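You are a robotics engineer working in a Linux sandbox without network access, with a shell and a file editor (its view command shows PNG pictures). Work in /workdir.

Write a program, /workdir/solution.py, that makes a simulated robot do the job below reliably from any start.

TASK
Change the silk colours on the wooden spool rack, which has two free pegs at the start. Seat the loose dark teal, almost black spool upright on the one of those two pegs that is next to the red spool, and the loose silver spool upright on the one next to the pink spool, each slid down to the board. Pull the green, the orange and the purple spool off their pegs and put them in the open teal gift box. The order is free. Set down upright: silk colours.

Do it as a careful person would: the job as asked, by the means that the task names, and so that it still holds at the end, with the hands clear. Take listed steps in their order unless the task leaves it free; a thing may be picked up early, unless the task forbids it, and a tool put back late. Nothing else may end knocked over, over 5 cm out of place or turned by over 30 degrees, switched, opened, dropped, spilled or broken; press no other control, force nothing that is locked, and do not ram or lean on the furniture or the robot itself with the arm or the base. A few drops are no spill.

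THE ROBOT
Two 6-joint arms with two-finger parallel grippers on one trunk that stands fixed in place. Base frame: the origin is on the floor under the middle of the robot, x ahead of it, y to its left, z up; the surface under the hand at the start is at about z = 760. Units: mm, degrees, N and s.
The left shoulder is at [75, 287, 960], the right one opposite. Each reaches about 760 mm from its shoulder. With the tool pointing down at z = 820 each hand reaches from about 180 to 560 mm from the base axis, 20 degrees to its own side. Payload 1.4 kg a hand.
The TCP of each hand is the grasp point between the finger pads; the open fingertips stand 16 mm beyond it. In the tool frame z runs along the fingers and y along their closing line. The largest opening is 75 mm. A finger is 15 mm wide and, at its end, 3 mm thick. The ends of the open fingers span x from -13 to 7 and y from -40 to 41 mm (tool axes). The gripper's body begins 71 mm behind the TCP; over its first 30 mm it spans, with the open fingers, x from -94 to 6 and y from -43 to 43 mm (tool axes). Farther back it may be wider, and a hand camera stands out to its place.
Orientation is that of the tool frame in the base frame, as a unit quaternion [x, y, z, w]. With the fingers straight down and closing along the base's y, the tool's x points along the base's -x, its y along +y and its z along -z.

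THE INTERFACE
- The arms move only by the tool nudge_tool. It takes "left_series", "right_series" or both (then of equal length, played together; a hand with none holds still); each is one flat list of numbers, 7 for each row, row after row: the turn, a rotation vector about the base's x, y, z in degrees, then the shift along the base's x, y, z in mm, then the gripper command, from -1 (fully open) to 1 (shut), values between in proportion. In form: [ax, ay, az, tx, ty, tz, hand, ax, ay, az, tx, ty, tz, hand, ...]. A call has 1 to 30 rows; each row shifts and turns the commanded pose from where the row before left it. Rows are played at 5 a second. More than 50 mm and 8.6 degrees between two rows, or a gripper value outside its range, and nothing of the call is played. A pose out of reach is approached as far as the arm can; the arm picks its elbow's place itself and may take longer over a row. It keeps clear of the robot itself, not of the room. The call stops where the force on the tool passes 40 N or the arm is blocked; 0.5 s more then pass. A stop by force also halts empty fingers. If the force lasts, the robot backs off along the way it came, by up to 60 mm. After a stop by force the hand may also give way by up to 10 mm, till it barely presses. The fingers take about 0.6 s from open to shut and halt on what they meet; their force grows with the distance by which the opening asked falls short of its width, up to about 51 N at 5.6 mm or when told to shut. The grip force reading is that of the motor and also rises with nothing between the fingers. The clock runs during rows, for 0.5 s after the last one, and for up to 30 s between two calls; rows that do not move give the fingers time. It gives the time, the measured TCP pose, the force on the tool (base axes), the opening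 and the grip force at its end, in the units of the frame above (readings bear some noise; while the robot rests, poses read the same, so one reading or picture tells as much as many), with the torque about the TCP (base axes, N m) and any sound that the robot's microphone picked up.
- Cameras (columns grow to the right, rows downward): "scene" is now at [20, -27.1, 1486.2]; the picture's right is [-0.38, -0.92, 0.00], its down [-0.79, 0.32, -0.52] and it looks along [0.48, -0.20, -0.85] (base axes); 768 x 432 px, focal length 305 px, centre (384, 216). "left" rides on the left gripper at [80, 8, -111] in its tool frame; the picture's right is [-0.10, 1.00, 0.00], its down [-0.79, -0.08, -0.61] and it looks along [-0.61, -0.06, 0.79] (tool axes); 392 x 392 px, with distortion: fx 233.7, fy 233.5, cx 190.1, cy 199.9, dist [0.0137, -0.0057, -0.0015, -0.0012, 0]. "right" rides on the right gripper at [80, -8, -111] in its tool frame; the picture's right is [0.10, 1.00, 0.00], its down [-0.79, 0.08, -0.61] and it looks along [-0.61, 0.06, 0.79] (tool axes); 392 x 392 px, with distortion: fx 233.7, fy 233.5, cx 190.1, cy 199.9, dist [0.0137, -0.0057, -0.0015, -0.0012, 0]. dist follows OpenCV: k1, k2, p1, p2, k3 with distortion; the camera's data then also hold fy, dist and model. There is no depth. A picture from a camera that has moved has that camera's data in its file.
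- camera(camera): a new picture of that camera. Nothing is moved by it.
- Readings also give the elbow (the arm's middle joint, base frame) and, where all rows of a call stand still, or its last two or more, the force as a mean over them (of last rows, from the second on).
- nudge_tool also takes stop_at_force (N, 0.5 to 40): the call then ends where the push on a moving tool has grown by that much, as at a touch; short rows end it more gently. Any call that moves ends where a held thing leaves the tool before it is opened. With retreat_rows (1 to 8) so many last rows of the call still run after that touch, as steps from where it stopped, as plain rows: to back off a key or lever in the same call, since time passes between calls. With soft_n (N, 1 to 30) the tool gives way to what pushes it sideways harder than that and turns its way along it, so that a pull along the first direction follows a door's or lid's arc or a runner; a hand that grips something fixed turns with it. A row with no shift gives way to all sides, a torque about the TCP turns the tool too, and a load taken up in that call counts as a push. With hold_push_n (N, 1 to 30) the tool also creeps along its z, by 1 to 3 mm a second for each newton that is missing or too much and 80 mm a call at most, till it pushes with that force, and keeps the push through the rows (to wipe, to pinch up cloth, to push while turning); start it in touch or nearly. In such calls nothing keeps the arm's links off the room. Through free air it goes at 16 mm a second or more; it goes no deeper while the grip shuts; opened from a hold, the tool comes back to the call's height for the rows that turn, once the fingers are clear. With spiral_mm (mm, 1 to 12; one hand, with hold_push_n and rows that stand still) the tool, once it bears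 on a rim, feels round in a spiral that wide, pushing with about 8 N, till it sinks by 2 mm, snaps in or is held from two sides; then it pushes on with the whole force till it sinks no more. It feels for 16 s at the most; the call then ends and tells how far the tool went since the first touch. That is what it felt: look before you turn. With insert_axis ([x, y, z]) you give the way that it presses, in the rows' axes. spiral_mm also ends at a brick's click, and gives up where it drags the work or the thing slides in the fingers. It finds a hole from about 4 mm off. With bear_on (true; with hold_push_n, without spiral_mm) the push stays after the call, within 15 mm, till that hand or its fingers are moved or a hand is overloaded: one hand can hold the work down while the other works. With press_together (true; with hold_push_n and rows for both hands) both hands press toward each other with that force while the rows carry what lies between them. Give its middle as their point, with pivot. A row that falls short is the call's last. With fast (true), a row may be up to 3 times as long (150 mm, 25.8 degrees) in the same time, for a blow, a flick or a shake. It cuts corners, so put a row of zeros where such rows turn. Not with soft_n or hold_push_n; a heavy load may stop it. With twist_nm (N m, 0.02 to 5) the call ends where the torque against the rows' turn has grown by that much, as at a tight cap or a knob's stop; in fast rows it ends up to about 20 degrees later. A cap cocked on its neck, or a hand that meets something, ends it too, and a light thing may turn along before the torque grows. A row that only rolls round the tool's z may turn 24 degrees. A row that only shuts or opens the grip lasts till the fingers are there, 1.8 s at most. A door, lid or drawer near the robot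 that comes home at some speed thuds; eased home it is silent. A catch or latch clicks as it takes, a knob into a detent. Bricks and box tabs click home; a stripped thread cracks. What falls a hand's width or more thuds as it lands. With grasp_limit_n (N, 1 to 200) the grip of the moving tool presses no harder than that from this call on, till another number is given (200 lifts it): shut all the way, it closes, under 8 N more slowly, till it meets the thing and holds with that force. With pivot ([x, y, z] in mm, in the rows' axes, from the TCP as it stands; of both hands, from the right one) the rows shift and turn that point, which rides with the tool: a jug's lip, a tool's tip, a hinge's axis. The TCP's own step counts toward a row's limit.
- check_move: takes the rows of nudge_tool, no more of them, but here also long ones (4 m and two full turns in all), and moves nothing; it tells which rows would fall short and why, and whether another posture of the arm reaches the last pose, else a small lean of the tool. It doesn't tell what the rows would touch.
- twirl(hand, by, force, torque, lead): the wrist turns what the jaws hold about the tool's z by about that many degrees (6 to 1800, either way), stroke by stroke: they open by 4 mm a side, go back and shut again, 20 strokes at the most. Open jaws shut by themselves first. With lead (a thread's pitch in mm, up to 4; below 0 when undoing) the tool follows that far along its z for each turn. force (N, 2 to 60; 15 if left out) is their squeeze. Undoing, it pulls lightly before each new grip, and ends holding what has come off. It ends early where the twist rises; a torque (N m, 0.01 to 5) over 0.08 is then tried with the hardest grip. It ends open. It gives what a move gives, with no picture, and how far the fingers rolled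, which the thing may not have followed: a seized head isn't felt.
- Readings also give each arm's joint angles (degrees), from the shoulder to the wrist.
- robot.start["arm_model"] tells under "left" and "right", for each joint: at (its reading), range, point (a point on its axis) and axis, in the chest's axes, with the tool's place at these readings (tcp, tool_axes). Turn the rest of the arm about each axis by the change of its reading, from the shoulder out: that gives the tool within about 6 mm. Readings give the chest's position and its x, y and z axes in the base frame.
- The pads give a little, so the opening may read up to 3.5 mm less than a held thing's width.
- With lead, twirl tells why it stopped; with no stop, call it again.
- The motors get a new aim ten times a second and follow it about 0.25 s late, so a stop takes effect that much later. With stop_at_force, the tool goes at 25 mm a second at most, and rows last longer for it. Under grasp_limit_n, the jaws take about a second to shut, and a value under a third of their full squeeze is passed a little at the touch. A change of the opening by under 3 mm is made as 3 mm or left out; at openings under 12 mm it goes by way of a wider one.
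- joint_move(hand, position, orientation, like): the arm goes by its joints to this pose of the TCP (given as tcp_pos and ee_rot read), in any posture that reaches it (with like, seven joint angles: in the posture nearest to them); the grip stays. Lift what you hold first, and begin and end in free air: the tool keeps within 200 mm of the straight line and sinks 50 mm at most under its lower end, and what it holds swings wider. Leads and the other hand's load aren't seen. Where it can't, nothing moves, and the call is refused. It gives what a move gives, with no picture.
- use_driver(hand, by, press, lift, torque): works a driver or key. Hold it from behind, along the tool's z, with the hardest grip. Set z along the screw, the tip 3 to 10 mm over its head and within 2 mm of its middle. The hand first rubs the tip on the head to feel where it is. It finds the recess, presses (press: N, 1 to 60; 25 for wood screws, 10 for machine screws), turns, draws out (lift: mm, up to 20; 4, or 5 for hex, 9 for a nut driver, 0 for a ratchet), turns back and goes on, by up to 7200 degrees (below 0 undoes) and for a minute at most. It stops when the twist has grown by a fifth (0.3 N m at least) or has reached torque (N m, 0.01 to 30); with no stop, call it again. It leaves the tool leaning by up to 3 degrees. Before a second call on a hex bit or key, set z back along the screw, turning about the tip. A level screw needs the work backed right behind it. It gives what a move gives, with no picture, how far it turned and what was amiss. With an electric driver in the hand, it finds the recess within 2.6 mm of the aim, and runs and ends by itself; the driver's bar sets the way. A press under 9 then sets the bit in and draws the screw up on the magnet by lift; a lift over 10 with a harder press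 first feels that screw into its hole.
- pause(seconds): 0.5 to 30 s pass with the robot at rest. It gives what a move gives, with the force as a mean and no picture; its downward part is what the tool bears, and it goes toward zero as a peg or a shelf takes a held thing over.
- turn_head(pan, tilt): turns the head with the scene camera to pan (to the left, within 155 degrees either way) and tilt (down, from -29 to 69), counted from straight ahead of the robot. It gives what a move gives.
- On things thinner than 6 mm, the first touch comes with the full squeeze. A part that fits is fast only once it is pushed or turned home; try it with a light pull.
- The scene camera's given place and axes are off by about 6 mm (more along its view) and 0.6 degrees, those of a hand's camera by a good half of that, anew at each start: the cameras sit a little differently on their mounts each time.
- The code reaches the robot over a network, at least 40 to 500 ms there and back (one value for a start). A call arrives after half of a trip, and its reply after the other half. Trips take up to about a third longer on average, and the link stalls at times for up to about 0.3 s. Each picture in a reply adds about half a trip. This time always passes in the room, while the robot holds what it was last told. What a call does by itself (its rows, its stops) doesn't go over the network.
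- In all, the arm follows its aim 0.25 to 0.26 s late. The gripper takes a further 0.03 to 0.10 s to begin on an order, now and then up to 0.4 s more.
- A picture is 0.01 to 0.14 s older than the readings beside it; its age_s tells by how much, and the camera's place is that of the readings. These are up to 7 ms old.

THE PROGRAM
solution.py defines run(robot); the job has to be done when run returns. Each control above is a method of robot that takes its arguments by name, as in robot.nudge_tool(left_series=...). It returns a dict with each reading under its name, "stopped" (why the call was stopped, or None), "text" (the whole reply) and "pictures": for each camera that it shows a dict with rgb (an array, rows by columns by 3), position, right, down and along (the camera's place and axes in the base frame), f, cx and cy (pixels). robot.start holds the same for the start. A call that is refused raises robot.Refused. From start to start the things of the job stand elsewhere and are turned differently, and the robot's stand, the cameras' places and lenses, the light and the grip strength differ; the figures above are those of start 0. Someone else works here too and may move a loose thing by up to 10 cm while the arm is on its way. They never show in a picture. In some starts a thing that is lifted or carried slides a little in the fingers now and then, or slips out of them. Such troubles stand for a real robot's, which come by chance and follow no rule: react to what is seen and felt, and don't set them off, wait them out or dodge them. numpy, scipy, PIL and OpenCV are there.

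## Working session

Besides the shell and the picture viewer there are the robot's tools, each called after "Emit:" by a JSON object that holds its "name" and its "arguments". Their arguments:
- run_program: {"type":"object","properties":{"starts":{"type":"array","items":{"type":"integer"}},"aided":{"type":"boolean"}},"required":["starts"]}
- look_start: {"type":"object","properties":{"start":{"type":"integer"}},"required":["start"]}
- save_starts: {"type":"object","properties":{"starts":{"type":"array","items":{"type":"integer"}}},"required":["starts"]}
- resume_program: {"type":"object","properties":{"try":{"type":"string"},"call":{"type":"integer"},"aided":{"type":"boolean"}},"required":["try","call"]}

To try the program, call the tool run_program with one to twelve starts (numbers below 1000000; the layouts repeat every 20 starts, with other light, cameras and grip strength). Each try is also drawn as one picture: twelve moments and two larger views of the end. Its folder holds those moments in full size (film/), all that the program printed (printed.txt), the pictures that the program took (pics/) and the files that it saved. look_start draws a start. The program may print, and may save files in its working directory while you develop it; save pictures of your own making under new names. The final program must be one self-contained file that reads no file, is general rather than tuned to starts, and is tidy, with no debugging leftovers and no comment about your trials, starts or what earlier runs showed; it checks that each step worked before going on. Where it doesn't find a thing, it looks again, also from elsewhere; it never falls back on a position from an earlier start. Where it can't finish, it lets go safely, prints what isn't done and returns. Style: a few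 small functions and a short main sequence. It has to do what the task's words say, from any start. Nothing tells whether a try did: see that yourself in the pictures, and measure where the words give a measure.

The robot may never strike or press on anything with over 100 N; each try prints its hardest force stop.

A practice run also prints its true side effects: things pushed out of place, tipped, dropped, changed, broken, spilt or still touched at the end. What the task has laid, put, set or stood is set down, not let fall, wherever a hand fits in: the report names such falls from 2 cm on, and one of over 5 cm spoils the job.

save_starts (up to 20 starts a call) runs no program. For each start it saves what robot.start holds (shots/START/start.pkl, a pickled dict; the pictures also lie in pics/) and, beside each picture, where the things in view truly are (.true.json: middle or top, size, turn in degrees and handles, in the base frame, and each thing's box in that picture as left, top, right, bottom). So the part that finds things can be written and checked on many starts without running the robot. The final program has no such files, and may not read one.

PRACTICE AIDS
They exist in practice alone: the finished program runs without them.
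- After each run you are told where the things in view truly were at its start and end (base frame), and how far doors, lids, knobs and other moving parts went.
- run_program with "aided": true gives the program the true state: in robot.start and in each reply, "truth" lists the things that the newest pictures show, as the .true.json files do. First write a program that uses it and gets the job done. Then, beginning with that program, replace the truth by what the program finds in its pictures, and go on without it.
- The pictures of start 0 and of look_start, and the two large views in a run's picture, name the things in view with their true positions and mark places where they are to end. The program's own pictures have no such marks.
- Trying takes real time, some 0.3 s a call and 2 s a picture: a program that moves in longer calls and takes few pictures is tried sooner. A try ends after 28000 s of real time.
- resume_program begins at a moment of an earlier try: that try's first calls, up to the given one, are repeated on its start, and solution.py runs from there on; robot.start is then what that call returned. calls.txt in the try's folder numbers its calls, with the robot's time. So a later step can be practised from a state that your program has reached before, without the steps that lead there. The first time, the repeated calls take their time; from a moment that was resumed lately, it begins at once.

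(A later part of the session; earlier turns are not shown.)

```bash
cd /workdir && ls && cat build.sh && wc -l src/* && cat src/a_base.py src/b_things.py
```

```text
__pycache__
build.sh
core_arm.py
dev.py
final.py
kin.py
lk.py
mock.py
mont.py
pics
poses.pkl
reach.py
runs
sc.sh
shots
solution.py
src
src_v1
st.py
start0
t1.py
t10.py
t11.py
t12.py
t13.py
t14.py
t15.py
t16.py
t17.py
t18.py
t19.py
t2.py
t20.py
t21.py
t22.py
t23.py
t24.py
t25.py
t26.py
t27.py
t3.py
t30.py
t31.py
t32.py
t33.py
t34.py
t35.py
t36.py
t37.py
t38.py
t39.py
t4.py
t40.py
t41.py
t42.py
t43.py
t5.py
t6.py
t7.py
t8.py
t9.py
tab.py
v
vis0.py
#!/bin/bash
cd /workdir; cat src/[a-g]_*.py > final.py
if [ "$1" = final ]; then cp final.py solution.py; else cat final.py src/z_debug.py > solution.py; fi
python3 -m py_compile solution.py && wc -l final.py
   56 src/a_base.py
  152 src/b_things.py
  146 src/c_vision.py
  164 src/d_arm.py
  104 src/e_survey.py
   92 src/f_plan.py
  329 src/g_task.py
   79 src/z_debug.py
 1122 total
"""Change the silk colours on the spool rack.

The head camera finds the rack, the spools and the box. Each hand camera then matches their outlines
to correct both their places and the arm's own joint readings. Lengths are mm, angles radians.
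"""
from contextlib import suppress
from functools import cached_property

import cv2
import numpy as np
from scipy.linalg import block_diag
from scipy.ndimage import gaussian_filter1d
from scipy.optimize import linear_sum_assignment
from scipy.spatial.transform import Rotation

UP = np.array([0.0, 0.0, 1.0])
TABLE = 760.0
TRAVEL = 915.0  # height of the tool at which a held spool clears everything
BOARD = np.array([300.0, 125.0, 14.0])
SITES = np.array([[x, y, BOARD[2]] for y in (-31, 31) for x in range(-120, 121, 48)])
PEG_RADIUS, PEG_HEIGHT = 3.0, 48.0
SPOOL_HEIGHT, CORE_RADIUS, COLLAR, SHOULDER = 57.0, 10.1, 5.0, 4.0
BOX, WALL, FLOOR = np.array([97.0, 97.0, 73.0]), 2.0, 3.0


class Trouble(Exception):
    """A step did not work as it should."""


def unit(v):
    return v / np.linalg.norm(v, axis=-1, keepdims=True)


def turn(vector):
    return Rotation.from_rotvec(np.reshape(vector, (-1, 3))).as_matrix().reshape(np.shape(vector) + (3,))


def turn_between(a, b):
    return Rotation.from_matrix(b @ np.swapaxes(a, -1, -2)).as_rotvec()


def apply(rot, vector):
    return np.einsum("...ij,...j->...i", rot, vector)


def leaning(heading, tilt):
    """Orientation of a tool that points down, but tilted towards the heading."""
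    return turn(np.multiply.outer(heading, UP)) @ turn([0, np.pi - tilt, 0])


def grid(*axes):
    return np.stack(np.meshgrid(*axes, indexing="ij"), -1).reshape(-1, len(axes))


def ring(radius, height, angles):
    return np.column_stack(np.broadcast_arrays(radius * np.cos(angles), radius * np.sin(angles), height))


# Shapes. An outline is rows of (point, tangent, shift of the point per mm of extra radius).

def line(a, b, count, growth=(0, 0, 0)):
    points = a + (np.arange(count)[:, None] + 0.5) / count * (b - a)
    return np.stack(np.broadcast_arrays(points, unit(b - a), growth), 1)


def arc(radius, height, angles, growth=0):
    return np.stack([ring(radius, height, angles), ring(1, 0, angles + np.pi / 2), ring(growth, 0, angles)], 1)


def flanks(radius, low, high, eye, count, growth=0):
    half = np.arccos(min(1, radius / np.hypot(*eye[:2])))
    ways = ring(1, 0, np.arctan2(eye[1], eye[0]) + np.array([-half, half]))
    return np.vstack([line(radius * w + low * UP, radius * w + high * UP, count, growth * w) for w in ways])


def distance(excess):
    """Signed distance to a body, from how far a point lies beyond it along each of its axes."""
    return np.linalg.norm(np.maximum(excess, 0), axis=-1) + np.minimum(excess.max(-1), 0)


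class Thing:
    """A rigid shape. cov is the uncertainty of its shift, its turn and its radius."""
    radius = 0.0
    drift = np.zeros(7)

    def __init__(self, pos, rot=np.eye(3), doubt=np.zeros(7)):
        self.pos, self.rot, self.cov, self.contents = np.array(pos, float), rot, np.diag(np.square(doubt)), []

    def local(self, points):
        return (points - self.pos) @ self.rot

    def world(self, points):
        return points @ self.rot.T + self.pos

    def move_to(self, pos, rot):
        for thing in self.contents:
            thing.pos = pos + rot @ self.local(thing.pos)
        self.pos, self.rot = pos, rot

    def correct(self, step):
        self.move_to(self.pos + step[:3], turn(step[3:6]) @ self.rot)
        self.radius = self.radius + step[6]


class Peg(Thing):
    radius, height = PEG_RADIUS, PEG_HEIGHT

    def outline(self, eye):
        return flanks(self.radius, 10, self.height - 2, eye, 6)

    def gap(self, points):
        p = self.local(points)
        return distance(np.stack([np.hypot(p[..., 0], p[..., 1]) - self.radius, p[..., 2] - self.height], -1))

    def hides(self, eye, points):
        eye, way = self.local(eye), (points - eye) @ self.rot + 1e-9
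        flat = (way[:, :2] ** 2).sum(1)
        nearest = -way[:, :2] @ eye[:2] / flat
        chord = nearest ** 2 - (eye[:2] @ eye[:2] - (self.radius + 1.5) ** 2) / flat
        half = np.sqrt(np.maximum(chord, 0))
        ends = np.sort((np.array([0, self.height + 1]) - eye[2]) / way[:, 2:], axis=1)
        return np.maximum(nearest - half, ends[:, 0]).clip(0) < np.minimum(nearest + half, ends[:, 1]).clip(None, 1)


class Spool(Peg):
    radius, height = 13.0, SPOOL_HEIGHT
    drift = np.array([0.3, 0.3, 0, 0, 0, 0, 0.05])

    def outline(self, eye):
        facing, spread = np.arctan2(eye[1], eye[0]), np.linspace(-1.1, 1.1, 7)
        slope = np.arctan2(np.hypot(*eye[:2]) * np.cos(spread) - self.radius, eye[2] - COLLAR - SHOULDER)
        foot = self.radius - SHOULDER * (1 - np.cos(slope)), COLLAR - 1 + SHOULDER * (1 - np.sin(slope))
        return np.vstack([flanks(self.radius, 12, self.height - 12, eye, 7, 1),
                          arc(CORE_RADIUS - 0.6, self.height, facing + spread + np.pi * (eye[2] > self.height)),
                          arc(CORE_RADIUS, self.height - COLLAR, facing + spread),
                          arc(*foot, facing + spread, 1)])

    def cloud(self):
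        return self.world(np.vstack([ring(self.radius, h, np.arange(12) * np.pi / 6) for h in (2, self.height)]))

    def waist(self):
        """Points through and closely around the middle, to keep clear of other things."""
        return self.world(np.vstack([ring(r, self.height / 2, np.arange(12) * np.pi / 6) for r in (5, self.radius + 1.5)]))


class Board(Thing):
    size, spacing, clearance = BOARD, 10, 1.7
    insets = 0.7, 0  # how far inside its true place a far and a near top edge shows
    blocks = [(BOARD * [0, 0, 0.5], BOARD / 2)]

    def outline(self, eye):
        x, y, height = self.size / [2, 2, 1]
        corners = np.array([[x, -y, 0], [x, y, 0], [-x, y, 0], [-x, -y, 0]])
        seen, ends = [eye[0] > x, eye[1] > y, eye[0] < -x, eye[1] < -y], []
        for k, (a, b) in enumerate(zip(corners, np.roll(corners, -1, 0))):
            top = height * UP - self.insets[int(seen[k])] * unit(a + b)
            ends += [(a + top, b + top)] * int(seen[k] or eye[2] > height + 5)
            ends += [(a + self.clearance * UP, b + self.clearance * UP)] * int(seen[k])
            ends += [(a, a + height * UP)] * int(seen[k] != seen[k - 1])
        return np.vstack([line(a, b, int(np.linalg.norm(b - a) / self.spacing)) for a, b in ends])

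    def cloud(self):
        return self.world(grid(*[np.linspace(-0.5, 0.5, 9)] * 2, [0, 1]) * self.size)

    def gap(self, points):
        points = self.local(points)
        return np.min([distance(np.abs(points - middle) - half) for middle, half in self.blocks], 0)

    def hides(self, eye, points):
        eye, way = self.local(eye), (points - eye) @ self.rot + 1e-9
        spans = np.array([np.sort([(mid - half - eye) / way, (mid + half - eye) / way], 0) for mid, half in self.blocks])
        return (spans[:, 0].max(-1).clip(0) < spans[:, 1].min(-1).clip(None, 1)).any(0)


class Box(Board):
    size, spacing, clearance, insets = BOX, 7, 0.8, (0.9, 0.3)
    drift = np.array([0.6, 0.6, 0, 0, 0, 0.008, 0])
    blocks = [(np.r_[side * (BOX[:2] - WALL) / 2, BOX[2] / 2], np.r_[np.where(side, WALL, BOX[:2]), BOX[2]] / 2)
              for side in np.array([[1, 0], [0, 1], [-1, 0], [0, -1]])]

    def gap_inside(self, points):
        """Like gap, for points that may not pass beyond the walls."""
        p = self.local(points)
        return distance(np.stack([BOX[0] / 2 - WALL - np.abs(p[..., :2]).max(-1), p[..., 2] - BOX[2]], -1))


class Fingers(Thing):
    """The gripper in its own frame. Each row of the section is z, back x and thickness of a finger."""
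    section = np.array([[16, -3, 2.3], [8, -11, 3.9], [-13, -26.1, 7.3], [-45, -48, 21], [-71, -60, 25]])
    front = 6.2

    def __init__(self, opening):
        super().__init__(np.zeros(3))
        self.half = opening / 2

    def outline(self, eye):
        outer = np.array([[self.front, self.half + thickness, z] for z, _, thickness in self.section[:4]])
        inner = np.array([[-9.2, self.half, 10], [-18.1, self.half, 0], [-26.75, self.half, -14]])
        tip = np.array([[5.2, self.half, 16.3], [5.2, self.half + 2, 16.3]])
        return np.vstack([line(a * mirror, b * mirror, int(np.linalg.norm(b - a) / 3) + 2)
                          for mirror in ([1, 1, 1], [1, -1, 1]) for edge in (outer, inner, tip)
                          for a, b in zip(edge, edge[1:])])

    def clouds(self):
        z, across, outer = grid(np.r_[16:-30:-4, -35:-72:-9], np.linspace(0, 1, 4), [0, 1]).T
        back, thickness = (np.interp(-z, -self.section[:, 0], self.section[:, k]) for k in (1, 2))
        finger = np.c_[self.front + across * (back - self.front), self.half + outer * thickness, z]
        return finger, finger * [1, -1, 1]
```

```bash
cd /workdir && cat src/c_vision.py src/d_arm.py
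```

```text
# Matching outlines to pictures.

BLOOM = 0.35  # pixels by which an edge shows shifted towards its darker side


def sample(image, pixels):
    flat = pixels.astype(np.float32).reshape(-1, pixels.shape[-2], 2)
    values = cv2.remap(image, flat[..., 0], flat[..., 1], cv2.INTER_LINEAR, borderMode=cv2.BORDER_REPLICATE)
    return values.reshape(pixels.shape[:-1] + image.shape[2:])


def camera_pose(picture):
    axes = np.array([picture["right"], picture["down"], picture["along"]]).T
    return np.array(picture["position"], float), Rotation.from_matrix(axes).as_matrix()


class View:
    """An undistorted picture and the uncertain pose of its camera."""

    def __init__(self, picture):
        self.f, self.centre = picture["f"], np.array([picture["cx"], picture["cy"]])
        rgb = np.ascontiguousarray(picture["rgb"])
        if "dist" in picture:
            lens, ideal = (np.array([[self.f, 0, self.centre[0]], [0, fy, self.centre[1]], [0, 0, 1]])
                           for fy in (picture["fy"], self.f))
            maps = cv2.initUndistortRectifyMap(lens, np.array(picture["dist"], float), None, ideal, rgb.shape[1::-1], cv2.CV_32F)
            rgb = cv2.remap(rgb, *maps, cv2.INTER_LINEAR, borderMode=cv2.BORDER_REPLICATE)
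        self.rgb, self.covered = rgb.astype(np.float32), np.zeros(rgb.shape[:2], np.uint8)

    def place(self, pos, rot, cov, jac=np.eye(6)):
        """cov belongs to the errors that shift and turn the camera by jac."""
        self.pos, self.rot, self.cov, self.jac, self.error = pos, rot, cov, jac, np.zeros(len(cov))
        return self

    def correct(self, step):
        twist = self.jac @ step
        self.pos, self.rot, self.error = self.pos + twist[:3], turn(twist[3:]) @ self.rot, self.error + step

    def project(self, points):
        seen = (points - self.pos) @ self.rot
        return self.f * seen[..., :2] / np.maximum(seen[..., 2:], 1) + self.centre

    def cover(self, points, margin=4):
        hull = cv2.convexHull(self.project(points).round().astype(np.int32))
        cv2.fillPoly(self.covered, [hull], 1)
        cv2.polylines(self.covered, [hull], True, 1, 2 * margin)

    def outlines(self, things):
        """The visible outline rows, their owners, their pixels and their normals in the picture."""
        parts = [t.outline(t.local(self.pos)) @ t.rot.T + np.outer([1, 0, 0], t.pos) for t in things]
        rows, owner = np.vstack(parts), np.repeat(np.arange(len(parts)), [len(p) for p in parts])
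        pixels = self.project(rows[:, 0])
        seen = ((pixels > 5) & (pixels < np.array(self.covered.shape[::-1]) - 6)).all(1)
        seen &= (rows[:, 0] - self.pos) @ self.rot[:, 2] > 30
        seen[seen] = self.covered[tuple(pixels[seen, ::-1].astype(int).T)] == 0
        for k, thing in enumerate(things):
            others = seen & (owner != k)
            if others.any():
                seen[others] = ~thing.hides(self.pos, rows[others, 0])
        rows, owner, pixels = rows[seen], owner[seen], pixels[seen]
        return rows, owner, pixels, unit(self.project(rows[:, 0] + 0.1 * rows[:, 1]) - pixels)[:, ::-1] * [1, -1]

    def contrast(self, pixels, normals, reach):
        """Edge strength along the normals, with changes of colour counting more than changes of light."""
        steps = np.arange(-reach - 3, reach + 3.1, 0.5)
        lines, along = pixels[:, None] + steps[:, None] * normals[:, None], normals[:, None, ::-1] * [1.5, -1.5]
        colour = sum(sample(self.rgb, lines + k * along) for k in (-1, 0, 1)) / 3 + 20
        change = gaussian_filter1d(colour, 1.4, axis=1, order=1) / gaussian_filter1d(colour, 10, axis=1)
        return steps[6:-6], 2 * np.linalg.norm(change - 0.6 * change.mean(2, keepdims=True), axis=2)[:, 6:-6]

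    def nearest_edges(self, pixels, normals, window):
        steps, strength = self.contrast(pixels, normals, np.ceil(2 * window))
        before, here, after = strength[:, :-2], strength[:, 1:-1], strength[:, 2:]
        scores = here * (here > before) * (here >= after) * np.exp(-0.5 * (steps[1:-1] / window) ** 2)
        best = np.arange(len(scores)), scores.argmax(1)
        fraction = (0.25 * (before - after) / (before + after - 2 * here - 1e-9))[best].clip(-0.25, 0.25)
        offset = steps[1:-1][best[1]] + fraction
        ahead, behind = (sample(self.rgb, pixels + (offset[:, None] + k) * normals).mean(1) + 10 for k in (2, -2))
        return offset + BLOOM * np.tanh(3 * np.log(ahead / behind)), scores[best]

    def slopes(self, things, rows, owner, normals):
        """How far each outline point moves along its normal per error of the camera and of the things."""
        points = rows[:, 0]
        seen = (points - self.pos) @ self.rot
        pull = np.c_[normals, -(normals * seen[:, :2]).sum(1) / seen[:, 2]] * self.f / seen[:, 2:] @ self.rot.T
        twist, growth = np.cross(points, pull), (pull * rows[:, 2]).sum(1)
        columns = [-np.c_[pull, twist - np.cross(self.pos, pull)] @ self.jac]
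        for thing in things:
            moves = np.array([t is thing or t in thing.contents for t in things])[owner]
            columns.append(np.c_[pull, twist - np.cross(thing.pos, pull), growth] * moves[:, None])
        return np.hstack(columns)

    def match(self, things, search=False):
        """Correct the camera and the things; gives the share of each one's visible outline that fits."""
        parts = [self] + things
        bounds = np.cumsum([0] + [len(p.cov) for p in parts])
        root = block_diag(*[np.linalg.cholesky(p.cov + 1e-12 * np.eye(len(p.cov))) for p in parts])
        total = np.zeros(len(root))
        for window in [0] * int(search) + [6, 4, 3, 2, 2, 1.5, 1.5]:
            rows, owner, pixels, normals = self.outlines(things)
            if len(rows) < 6:
                return {}
            slopes = self.slopes(things, rows, owner, normals) @ root
            if window:
                offset, strength = self.nearest_edges(pixels, normals, window)
                weight = np.minimum(strength / 0.08, 1) ** 2 / (1 + (2 * offset / window) ** 2) / (0.4 * window) ** 2
                cov = np.linalg.inv(slopes.T @ (slopes * weight[:, None]) + np.eye(len(root)))
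                step = cov @ (slopes.T @ (weight * offset) - total)
            else:
                step = self.search(pixels, normals, [self.slopes(things, rows, owner, 0 * normals + way) @ root
                                                     for way in np.eye(2)])
            total += step
            for part, a, b in zip(parts, bounds, bounds[1:]):
                part.correct(root[a:b] @ step)
        for part, a, b in zip(parts, bounds, bounds[1:]):
            part.cov = root[a:b] @ cov @ root[a:b].T
        fits = (np.abs(offset) < 1) * np.minimum(strength / 0.08, 1)
        return {thing: fits[owner == k].mean() for k, thing in enumerate(things) if (owner == k).sum() >= 6}

    @cached_property
    def edge_maps(self):
        """How much the edges of eight directions stand out, at four degrees of blur."""
        colour = np.log(cv2.GaussianBlur(self.rgb, (0, 0), 1) + 20)
        down, right = np.gradient(colour - 0.6 * colour.mean(2, keepdims=True), axis=(0, 1))
        edges = np.dstack([np.linalg.norm(x * right + y * down, axis=2).clip(0, 0.1)
                           for x, y, _ in np.float32(ring(1, 0, np.arange(8) * np.pi / 8))])
        usual = cv2.GaussianBlur(edges, (0, 0), 9)
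        inside = np.pad(self.covered[1:-1, 1:-1] == 0, 1)[..., None]
        return [(cv2.GaussianBlur(edges, (0, 0), blur) - usual) * inside for blur in (3, 2, 1.2, 0.7)]

    def search(self, pixels, normals, slopes):
        """Coarse to fine search, among many guesses, for the errors that put the outlines on the strongest edges."""
        sector = np.round(np.arctan2(normals[:, 1], normals[:, 0]) * 8 / np.pi).astype(int) % 8
        _, gains, ways = np.linalg.svd(np.vstack(slopes), full_matrices=False)
        ways, random = ways[:6], np.random.default_rng(0)
        moves, corner = np.float32([ways @ s.T for s in slopes]), np.array(self.covered.shape[::-1]) - 1
        guesses = np.zeros((int(np.clip(4 * gains[0] / np.sqrt(len(pixels)), 8, 60)), len(ways)))
        for edges, spread, count in zip(self.edge_maps, (1.1, 0.35, 0.15, 0.06), (250, 60, 40, 30)):
            trials = np.float32(guesses[:, None] + spread * random.standard_normal((len(guesses), count, len(ways))))
            trials[:, 0] = guesses
            x, y = ((trials @ moves[k] + np.float32(pixels[:, k] + 0.5)).clip(0, corner[k]).astype(int) for k in (0, 1))
            scores = 15 * edges[y, x, sector].sum(2) - (trials ** 2).sum(2) / 2
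            guesses = trials[np.arange(len(trials)), scores.argmax(1)]
        return guesses[scores.max(1).argmax()] @ ways


# The arms.

class Arm:
    """One arm. error holds the estimated shift of its base and the offsets of its joint readings."""
    used = [0, 1, 3, 4, 5, 6]
    doubt = np.r_[9, 9, 5, np.radians([1.2, 1, 1, 2.5, 2.5, 2.5])]
    drift = np.r_[0.4, 0.4, 0.4, np.radians([0.15, 0.1, 0.1, 0.3, 0.3, 0.4])]
    slack = np.radians([0.12, 0.75, 0.3, 0.2, 0.15, 0.15])  # lead that a joint needs to overcome its friction

    def __init__(self, robot, side):
        self.robot, self.side, start = robot, side, robot.start
        model, chest = start["arm_model"][side], np.array(start["chest axes"])
        self.home, self.limits = np.radians(model["at"])[self.used], np.radians(model["range"])[self.used]
        self.points = np.array(model["point"])[self.used] @ chest + start["chest position"]
        self.axes = unit(np.array(model["axis"])[self.used] @ chest)
        self.tcp = np.array(model["tcp"]) @ chest + start["chest position"]
        self.tool = Rotation.from_matrix((np.array(model["tool_axes"]) @ chest).T).as_matrix()
        self.forget()
        self.read(start)
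        self.command = self.last_look = self.joints
        self.grip, self.held, self.held_name, self.parked = -1.0, None, None, False
        (tcp, tool), (pos, rot) = self.pose(), camera_pose(start["pictures"][side])
        self.mount = (pos - tcp) @ tool, tool.T @ rot, np.diag(np.r_[3, 3, 3, np.radians([0.3] * 3)] ** 2)

    def forget(self):
        self.error, self.cov, self.oriented = np.zeros(9), np.diag(self.doubt ** 2), False

    def forward(self, joints):
        """Position, orientation and Jacobian of the tool."""
        rot, shift, axes, points = np.eye(3), np.zeros(3), [], []
        for k, (axis, point) in enumerate(zip(self.axes, self.points)):
            step = turn((joints - self.home)[..., k, None] * axis)
            shift, rot = shift + apply(rot, point - step @ point), rot @ step
            axes.append(rot @ axis)
            points.append(rot @ point + shift)
        pos = rot @ self.tcp + shift
        jac = np.stack([np.concatenate([np.cross(a, pos - p), a], -1) for a, p in zip(axes, points)], -1)
        return pos, rot @ self.tool, jac

    def inverse(self, pos, rot):
        """Joint readings for rows of poses, and the degrees that each leaves to the limits (below 0: not reached)."""
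        low, high = self.limits.T + np.radians([[3], [-3]])
        low[2] = np.radians(23)  # the elbow stays bent
        weight, joints = np.array([1, 1, 1, 200, 200, 200]), np.tile(self.joints, (len(pos), 1))
        for _ in range(16):
            p, r, jac = self.forward(joints + self.error[3:])
            miss, jac = weight * np.c_[pos - self.error[:3] - p, turn_between(r, rot)], weight[:, None] * jac
            if np.abs(miss).max() < 0.03:
                break
            step = np.linalg.solve(jac.mT @ jac + 30 * np.eye(6), jac.mT @ miss[..., None])[..., 0]
            joints = np.clip(joints + step / np.maximum(1, np.abs(step).max(1, keepdims=True) / 0.5), low, high)
        spare = np.degrees(np.minimum(joints - low, high - joints).min(1))
        return joints, np.where(np.linalg.norm(miss, axis=1) < 2, spare, -1)

    def read(self, reply):
        joints = np.radians(reply[self.side + "_joint angles"])[self.used]
        pos, _, jac = self.forward(joints)
        self.joints = joints + np.linalg.pinv(jac[:3]) @ (reply[self.side + "_tcp_pos"] - pos)
        self.opening = reply[self.side + "_opening"]

    def pose(self):
        pos, rot, _ = self.forward(self.joints + self.error[3:])
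        return pos + self.error[:3], rot

    def bearing(self, pos):
        return np.arctan2(pos[1] - self.points[0, 1], pos[0] - self.points[0, 0])

    def distance(self, pos):
        return np.linalg.norm((pos - self.error[:3] - self.points[0])[..., :2], axis=-1)

    def play(self, commands, **options):
        pos, rot, _ = self.forward(np.vstack([self.command, commands]))
        rows = np.c_[np.degrees(turn_between(rot[:-1], rot[1:])), np.diff(pos, axis=0), np.full(len(commands), self.grip)]
        for k in range(0, len(rows), 30):
            reply = self.robot.nudge_tool(**{self.side + "_series": rows[k:k + 30].ravel().tolist()}, **options)
            self.read(reply)
            if reply["stopped"]:
                self.command = self.joints
                raise Trouble(f"the {self.side} arm stopped: {reply['stopped']}")
        self.command = commands[-1]

    def move(self, pos, rot, speed=20):
        """One straight move of about speed mm a row; the command leads each joint the way it turns."""
        (here, facing), self.parked = self.pose(), False
        twist = turn_between(facing, rot)
        count = int(1.3 * max(np.linalg.norm(pos - here), 280 * np.linalg.norm(twist)) / speed + 1.5)
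        share = np.r_[1:count + 1, count][:, None] / count
        share -= 0.1 * np.sin(2 * np.pi * share)
        joints, spare = self.inverse(here + share * (pos - here), turn(share * twist) @ facing)
        if spare[-1] < 0:
            raise Trouble(f"a place is out of the {self.side} arm's reach")
        leads = [np.clip(self.command - self.joints, -0.04, 0.04)]
        for step in np.diff(joints, axis=0, prepend=[self.joints]):
            leads.append(np.clip(leads[-1] + 4 * step, np.minimum(leads[-1], -self.slack), np.maximum(leads[-1], self.slack)))
        self.play(joints + leads[1:])

    def settle(self, pos, rot, within=1.0, tries=4):
        """Move until the tool has arrived, sideways by within mm and in height by twice that."""
        for _ in range(tries):
            miss = pos - self.pose()[0]
            if np.hypot(*miss[:2]) < within and abs(miss[2]) < 2 * within:
                break
            self.move(pos, rot)

    def glide(self, pos, rot, stage):
        """Go up or down to the pose in stages, each of which undoes the sideways stray of the last."""
        height = self.pose()[0][2]
        for z in np.linspace(height, pos[2], int(abs(pos[2] - height) / stage) + 2)[1:]:
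            self.move(np.r_[pos[:2], z], rot, speed=6)
            if z < height and self.pose()[0][2] > z + 10:
                raise Trouble(f"the {self.side} hand's way down is blocked")

    def rise(self):
        pos, rot = self.pose()
        for _ in range(3):
            if self.pose()[0][2] < TRAVEL - 8:
                self.move(np.r_[pos[:2], TRAVEL], rot, speed=12)

    def park(self):
        """Go out to the side, clear of the other arm and of the head camera's view."""
        if not self.parked:
            side = np.sign(self.points[0, 1])
            self.rise()
            self.move(np.array([200, 430 * side, 1000]), leaning(side * np.pi / 4, 0), speed=30)
            self.parked = True

    def set_opening(self, opening, **options):
        self.grip = float(np.clip(1 - opening / 37.5, -1, 1))
        self.play(np.tile(self.command, (3, 1)), **options)

    def cloud(self, opening):
        """Points on the fingers, the gripper's body and the hand camera, in the tool frame."""
        body = grid([-90, -40, 6], np.linspace(-45, 45, 6), [-71, -100])
        ball = unit(grid([-1, 0, 1], [-1, 0, 1], [-1, -0.3, 0.3, 1]))
        return np.vstack([*Fingers(opening).clouds(), body, self.mount[0] - 12 * self.mount[1][:, 2] + 27 * ball])

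    def look(self, things):
        """Take a picture and correct the camera's mount, the held spool, the arm and the things by it."""
        view = View(self.robot.camera(camera=self.side)["pictures"][self.side]).place(*self.mount)
        fingers, fits = Fingers(self.opening), {}
        if self.opening > 30 and not self.held:
            view.match([fingers], search=not self.oriented)
            self.mount = view.pos, view.rot, view.cov + np.diag([0.04] * 3 + [1e-7] * 3)
        for cloud in (*fingers.clouds(), grid([-80, 8], [-70, 70], [-71, -95])):
            view.cover(cloud)
        if self.held and self.pose()[0][2] > TRAVEL - 45:
            slide = np.r_[3 * self.held.rot[:, 2], np.zeros(4)]
            self.held.cov = np.outer(slide, slide)
            fits = view.place(*self.mount[:2], np.zeros((6, 6))).match([self.held], search=True)
        if self.held:
            view.cover(self.held.cloud())
        travel, self.last_look = np.degrees(np.abs(self.joints - self.last_look).max()), self.joints
        drift = self.drift * min(1 + travel / 15, 4)
        pos, rot, jac = self.forward(self.joints + self.error[3:])
        lever = rot @ self.mount[0]
        jac[:3] += np.cross(jac[3:].T, lever).T
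        view.place(pos + self.error[:3] + lever, rot @ self.mount[1], self.cov + np.diag(drift ** 2), np.c_[np.eye(6, 3), jac])
        for thing in things:
            thing.cov = thing.cov + np.diag(thing.drift ** 2)
        fits.update(view.match(things, search=True))
        self.error, self.cov, self.oriented = self.error + view.error, view.cov, True
        return fits
```

```bash
cd /workdir && cat src/e_survey.py src/f_plan.py
```

```text
# Finding things with the head camera.

CELL = 3.0
AREA = np.arange(150, 850, CELL), np.arange(-650, 650, CELL)
LIT_WOOD = np.array([200, 184, 133])
COLOURS = {"red": (49, 4, 3), "pink": (60, 15, 28), "green": (6, 32, 4), "orange": (65, 23, 1), "purple": (28, 6, 31),
           "teal": (4, 56, 48), "silver": (36, 33, 28), "wood": (112, 93, 60)}  # in shade, where lit wood is LIT_WOOD


def unlike(rgb, other, brightness=0.5):
    """How much two colours differ; their brightness counts only in part."""
    ratio = np.log(np.add(rgb, 10.0) / np.add(other, 10.0))
    return np.linalg.norm(ratio - (1 - brightness) * ratio.mean(-1, keepdims=True), axis=-1)


def from_above(view, image, height):
    """The image as a map of the level plane at this height."""
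    return sample(image, view.project(grid(*AREA, [height])).reshape(len(AREA[0]), -1, 2))


def read_map(values, points):
    return sample(values, (points[..., 1::-1] - [AREA[1][0], AREA[0][0]]) / CELL)


def peaks(scores, count, apart):
    """The cells of the highest separate peaks of a map, with their places on the table."""
    cells = np.argwhere(scores == cv2.dilate(scores, np.ones((2 * int(apart / CELL) + 1,) * 2)))
    cells = cells[np.argsort(-scores[tuple(cells.T)])[:count]]
    return [((i, j), np.array([AREA[0][i], AREA[1][j], TABLE])) for i, j in cells]


def fit_of(view, thing):
    return view.match([thing], search=True).get(thing, 0)


def spools_on(board):
    return [Spool(pos, doubt=[1.8, 1.8, 0, 0, 0, 0, 0.6]) for pos in board.world(SITES)]


def rectangles(view, size):
    """Maps of how well the edges in the picture frame the top of a block of this size, and at which yaw."""
    top = np.log(cv2.GaussianBlur(from_above(view, view.rgb, TABLE + size[2]), (0, 0), 1) + 20)
    slopes = np.stack(np.gradient(top - 0.6 * top.mean(2, keepdims=True), axis=(0, 1)), -1)
    offsets, maps = grid(*[np.arange(-55, 56) * CELL] * 2).reshape(111, 111, 2), []
    yaws = np.radians(np.arange(0, 90 if size[0] == size[1] else 180, 3))
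    for rot in np.float32(turn(np.outer(yaws, UP))[:, :2, :2]):
        edges, local, sides = np.linalg.norm(slopes @ rot, axis=2).clip(0, 0.06), offsets @ rot, []
        for k, sign in ((0, -1), (0, 1), (1, -1), (1, 1)):
            side = np.exp(-((local[..., k] - sign * size[k] / 2) / CELL) ** 2) * (np.abs(local[..., 1 - k]) < size[1 - k] / 2)
            sides.append(cv2.filter2D(edges[..., k] - edges[..., 1 - k], -1, side / side.sum()))
        maps.append(np.mean(sides, 0) + np.min(sides, 0))
    return np.max(maps, 0), yaws[np.argmax(maps, 0)]


def find_block(view, kind):
    """Of the rectangles in the picture, the one that the whole outline of the box, or the board with its spools, fits."""
    scores, yaws = rectangles(view, kind.size)
    blocks = {kind(pos, turn(yaws[cell] * UP), [4, 4, 0, 0, 0, 0.04, 0]): scores[cell] for cell, pos in peaks(scores, 8, 15)}
    fits = {block: fit_of(view, block) for block in blocks}
    if kind is Board:
        fits = {board: np.sqrt(fit * np.mean([0, *view.match(spools_on(board)).values()])) for board, fit in fits.items()}
    block = max(blocks, key=lambda b: blocks[b] * fits[b] ** 2)
    if fits[block] < 0.6:
        raise Trouble(f"the {kind.__name__.lower()} is not to be seen")
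    return block


def align(block, old, ways):
    """Of the ways in which a symmetric block looks the same, take the one nearest to its old turn."""
    block.rot = max(block.rot @ turn(np.outer(np.arange(ways), 2 * np.pi / ways * UP)), key=lambda r: (r * old.rot).sum())


def thread_colour(view, spool):
    eye = spool.local(view.pos)
    angles = np.arctan2(eye[1], eye[0]) + np.linspace(-0.5, 0.5, 5)
    points = spool.world(np.vstack([ring(12, height, angles) for height in range(20, 42, 3)]))
    return np.median(sample(view.rgb, view.project(points)), 0)


def find_spool(view, name, near):
    """The spool of this colour that stands on the table within 350 mm of near, or None."""
    alike = np.float32(np.exp(-(unlike(view.rgb, COLOURS[name]) / 0.35) ** 2) * (view.covered == 0))
    likeness = sum(from_above(view, alike, TABLE + height) for height in (10, 20, 30))
    likeness *= np.hypot(AREA[0][:, None] - near[0], AREA[1] - near[1]) < 350
    scores = {}
    for _, pos in peaks(cv2.GaussianBlur(likeness, (0, 0), 2) - cv2.GaussianBlur(likeness, (0, 0), 6), 8, 12):
        spool = Spool(pos, doubt=[5, 5, 0, 0, 0, 0, 0.7])
        scores[spool] = fit_of(view, spool) - 0.7 * unlike(thread_colour(view, spool), COLOURS[name])
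    return max(scores, key=scores.get) if max(scores.values()) > 0.6 else None


def table_colour(view, board):
    return np.median(sample(view.rgb, view.project(board.world(ring(0.8, 0, np.arange(200) / 32) * BOARD))), 0)


def free_table(view, board, box):
    """A map of how far the bare table top reaches around each place; the box counts as bare."""
    top = cv2.GaussianBlur(from_above(view, view.rgb, TABLE), (0, 0), 1.5)
    view.covered[:] = 0
    view.cover(box.cloud(), 2)
    bare = (unlike(top, table_colour(view, board), 0) < 0.22) | (from_above(view, view.covered, TABLE) > 0)
    return CELL * cv2.distanceTransform(np.uint8(bare), cv2.DIST_L2, 5)


# Choosing how to hold things. A grasp is the pose of the spool in the tool frame.

TILTS = np.radians(np.arange(5, 62, 4))
TURNS = np.radians(np.arange(-60, 61, 12))
GRASP_POINT = np.array([0, 0, 6.0])
TAKE_PLAY, RELEASE_PLAY, PINCH_OPENING = 16, 7, 26
AMPLE, UNREACHABLE = 10.0, -99.0


def grasp_at(tilt, depth, radius):
    """The grasp with the tool tilted from the spool's axis, at a depth below its top."""
    rot = leaning(0, tilt).T
    grasp = Spool(GRASP_POINT - (SPOOL_HEIGHT - depth) * rot[:, 2], rot)
    grasp.radius = radius
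    return grasp


def tool_pose(grasp, foot, heading):
    """Where the tool has to be for the grasped spool to stand upright on foot."""
    rot = turn(np.multiply.outer(heading, UP)) @ grasp.rot.T
    return foot - rot @ grasp.pos, rot


def room(arm, pos, rot, cloud, things):
    """For rows of tool poses, how far the cloud stays from the things, and the arm from its limits on the way down."""
    result, spare = np.full(len(pos), UNREACHABLE), arm.inverse(pos * [1, 1, 0] + TRAVEL * UP, rot)[1]
    if (able := spare > 0).any():
        spare[able] = np.minimum(spare[able], arm.inverse(pos[able], rot[able])[1])
    able = spare > 0
    points = pos[able, None] + cloud @ rot[able].mT
    low, gaps = points[..., 2] < TABLE + BOX[2] + AMPLE, np.minimum(points[..., 2] - TABLE, AMPLE)
    if low.any():
        middle = pos[able].mean(0)
        near = [t for t in things if t.gap(middle) < 200 + np.abs(pos[able] - middle).max()]
        gaps[low] = np.min([t.gap(points[low]) for t in near] + [gaps[low]], 0)
    result[able] = np.minimum(gaps.min(1, initial=AMPLE), spare[able] / 3 - 3)
    return result


def rate_spots(arm, grasp, feet, play, things):
    """Headings, and the room that the hand has with each (rows) at each foot (columns)."""
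    headings = arm.bearing(feet.mean(0)) + TURNS
    pos, rot = tool_pose(grasp, np.tile(feet, (len(TURNS), 1)), np.repeat(headings, len(feet)))
    cloud = np.vstack([arm.cloud(2 * grasp.radius + play), grasp.waist()])
    rooms = room(arm, pos, rot, cloud, things).reshape(len(TURNS), -1)
    return headings, np.minimum(rooms, AMPLE - 2 * np.abs(TURNS)[:, None])


def best_spot(arm, grasp, feet, play, things):
    """The room, the foot and the heading of the best of these places."""
    if not len(feet):
        raise Trouble("there is no free place on the table")
    headings, rooms = rate_spots(arm, grasp, feet, play, things)
    h, k = np.unravel_index(rooms.argmax(), rooms.shape)
    return rooms[h, k], feet[k], headings[h]


def best_spot_in(box, arm, grasp, things, more):
    """Like best_spot inside the box, but leaving the most room for so many more spools (two at most)."""
    cells = grid(*[np.arange(-6, 7)] * 2)
    feet = box.world(np.c_[5 * cells, np.full(len(cells), FLOOR)])
    headings, rooms = rate_spots(arm, grasp, feet, RELEASE_PLAY, things)
    cloud = np.vstack([*Fingers(2 * grasp.radius + RELEASE_PLAY).clouds(), grasp.waist()])
    clouds = [pos + cloud @ rot.T for pos, rot in zip(*tool_pose(grasp, np.zeros(3), headings))]
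    clouds = [points[points[:, 2] < BOX[2] + AMPLE] for points in clouds]
    rooms = np.minimum(rooms, [box.gap_inside(feet[:, None] + points).min(1) for points in clouds])
    alone = outlook = rooms.max(0)
    if more and alone.max() > UNREACHABLE:
        apart = 5 * grid(*[np.arange(-12, 13)] * 2, [0]) @ box.rot.T
        index = (cells[None] - cells[:, None] + 12) @ [25, 1]
        beside = [Spool(np.zeros(3)).gap(apart[:, None] + points).min(1)[index] for points in clouds]
        second = np.float32(np.minimum(beside, rooms[:, None]))  # heading, earlier foot, later foot
        pairs = second.max(0)
        if more > 1:
            pairs = np.minimum(pairs, [np.minimum(second[:, [k]], second).max((0, 2)) for k in range(len(feet))])
        outlook = np.minimum(alone, pairs.max(1))
    k = (outlook + 0.05 * alone).argmax()
    return outlook[k], feet[k], headings[rooms[:, k].argmax()]


def best_pinch(box, arm, shift, things):
    """The room and the tool pose, in the box's frame, to hold a wall with before and after the shift."""
    way, side, along, tilt = grid(np.arange(4) * np.pi / 2, [-1, 1], np.arange(-36, 10, 4), np.radians(np.arange(9, 70, 4))).T
    rot = np.array([leaning(*angles) for angles in zip(way, tilt)])
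    pos = apply(turn(np.outer(way, UP)), np.c_[along, side * (BOX[1] - WALL) / 2, 0 * way + BOX[2] - 7]) - rot @ GRASP_POINT
    others = [t for t in things if t not in (box, *box.contents)]
    rooms = np.minimum(room(arm, box.world(pos), box.rot @ rot, arm.cloud(PINCH_OPENING), things),
                       room(arm, box.world(pos) + shift, box.rot @ rot, arm.cloud(PINCH_OPENING), others))
    best = (np.minimum(rooms, 5) - 2 * tilt - 0.02 * np.abs(along)).argmax()
    return rooms[best], pos[best], rot[best]
```

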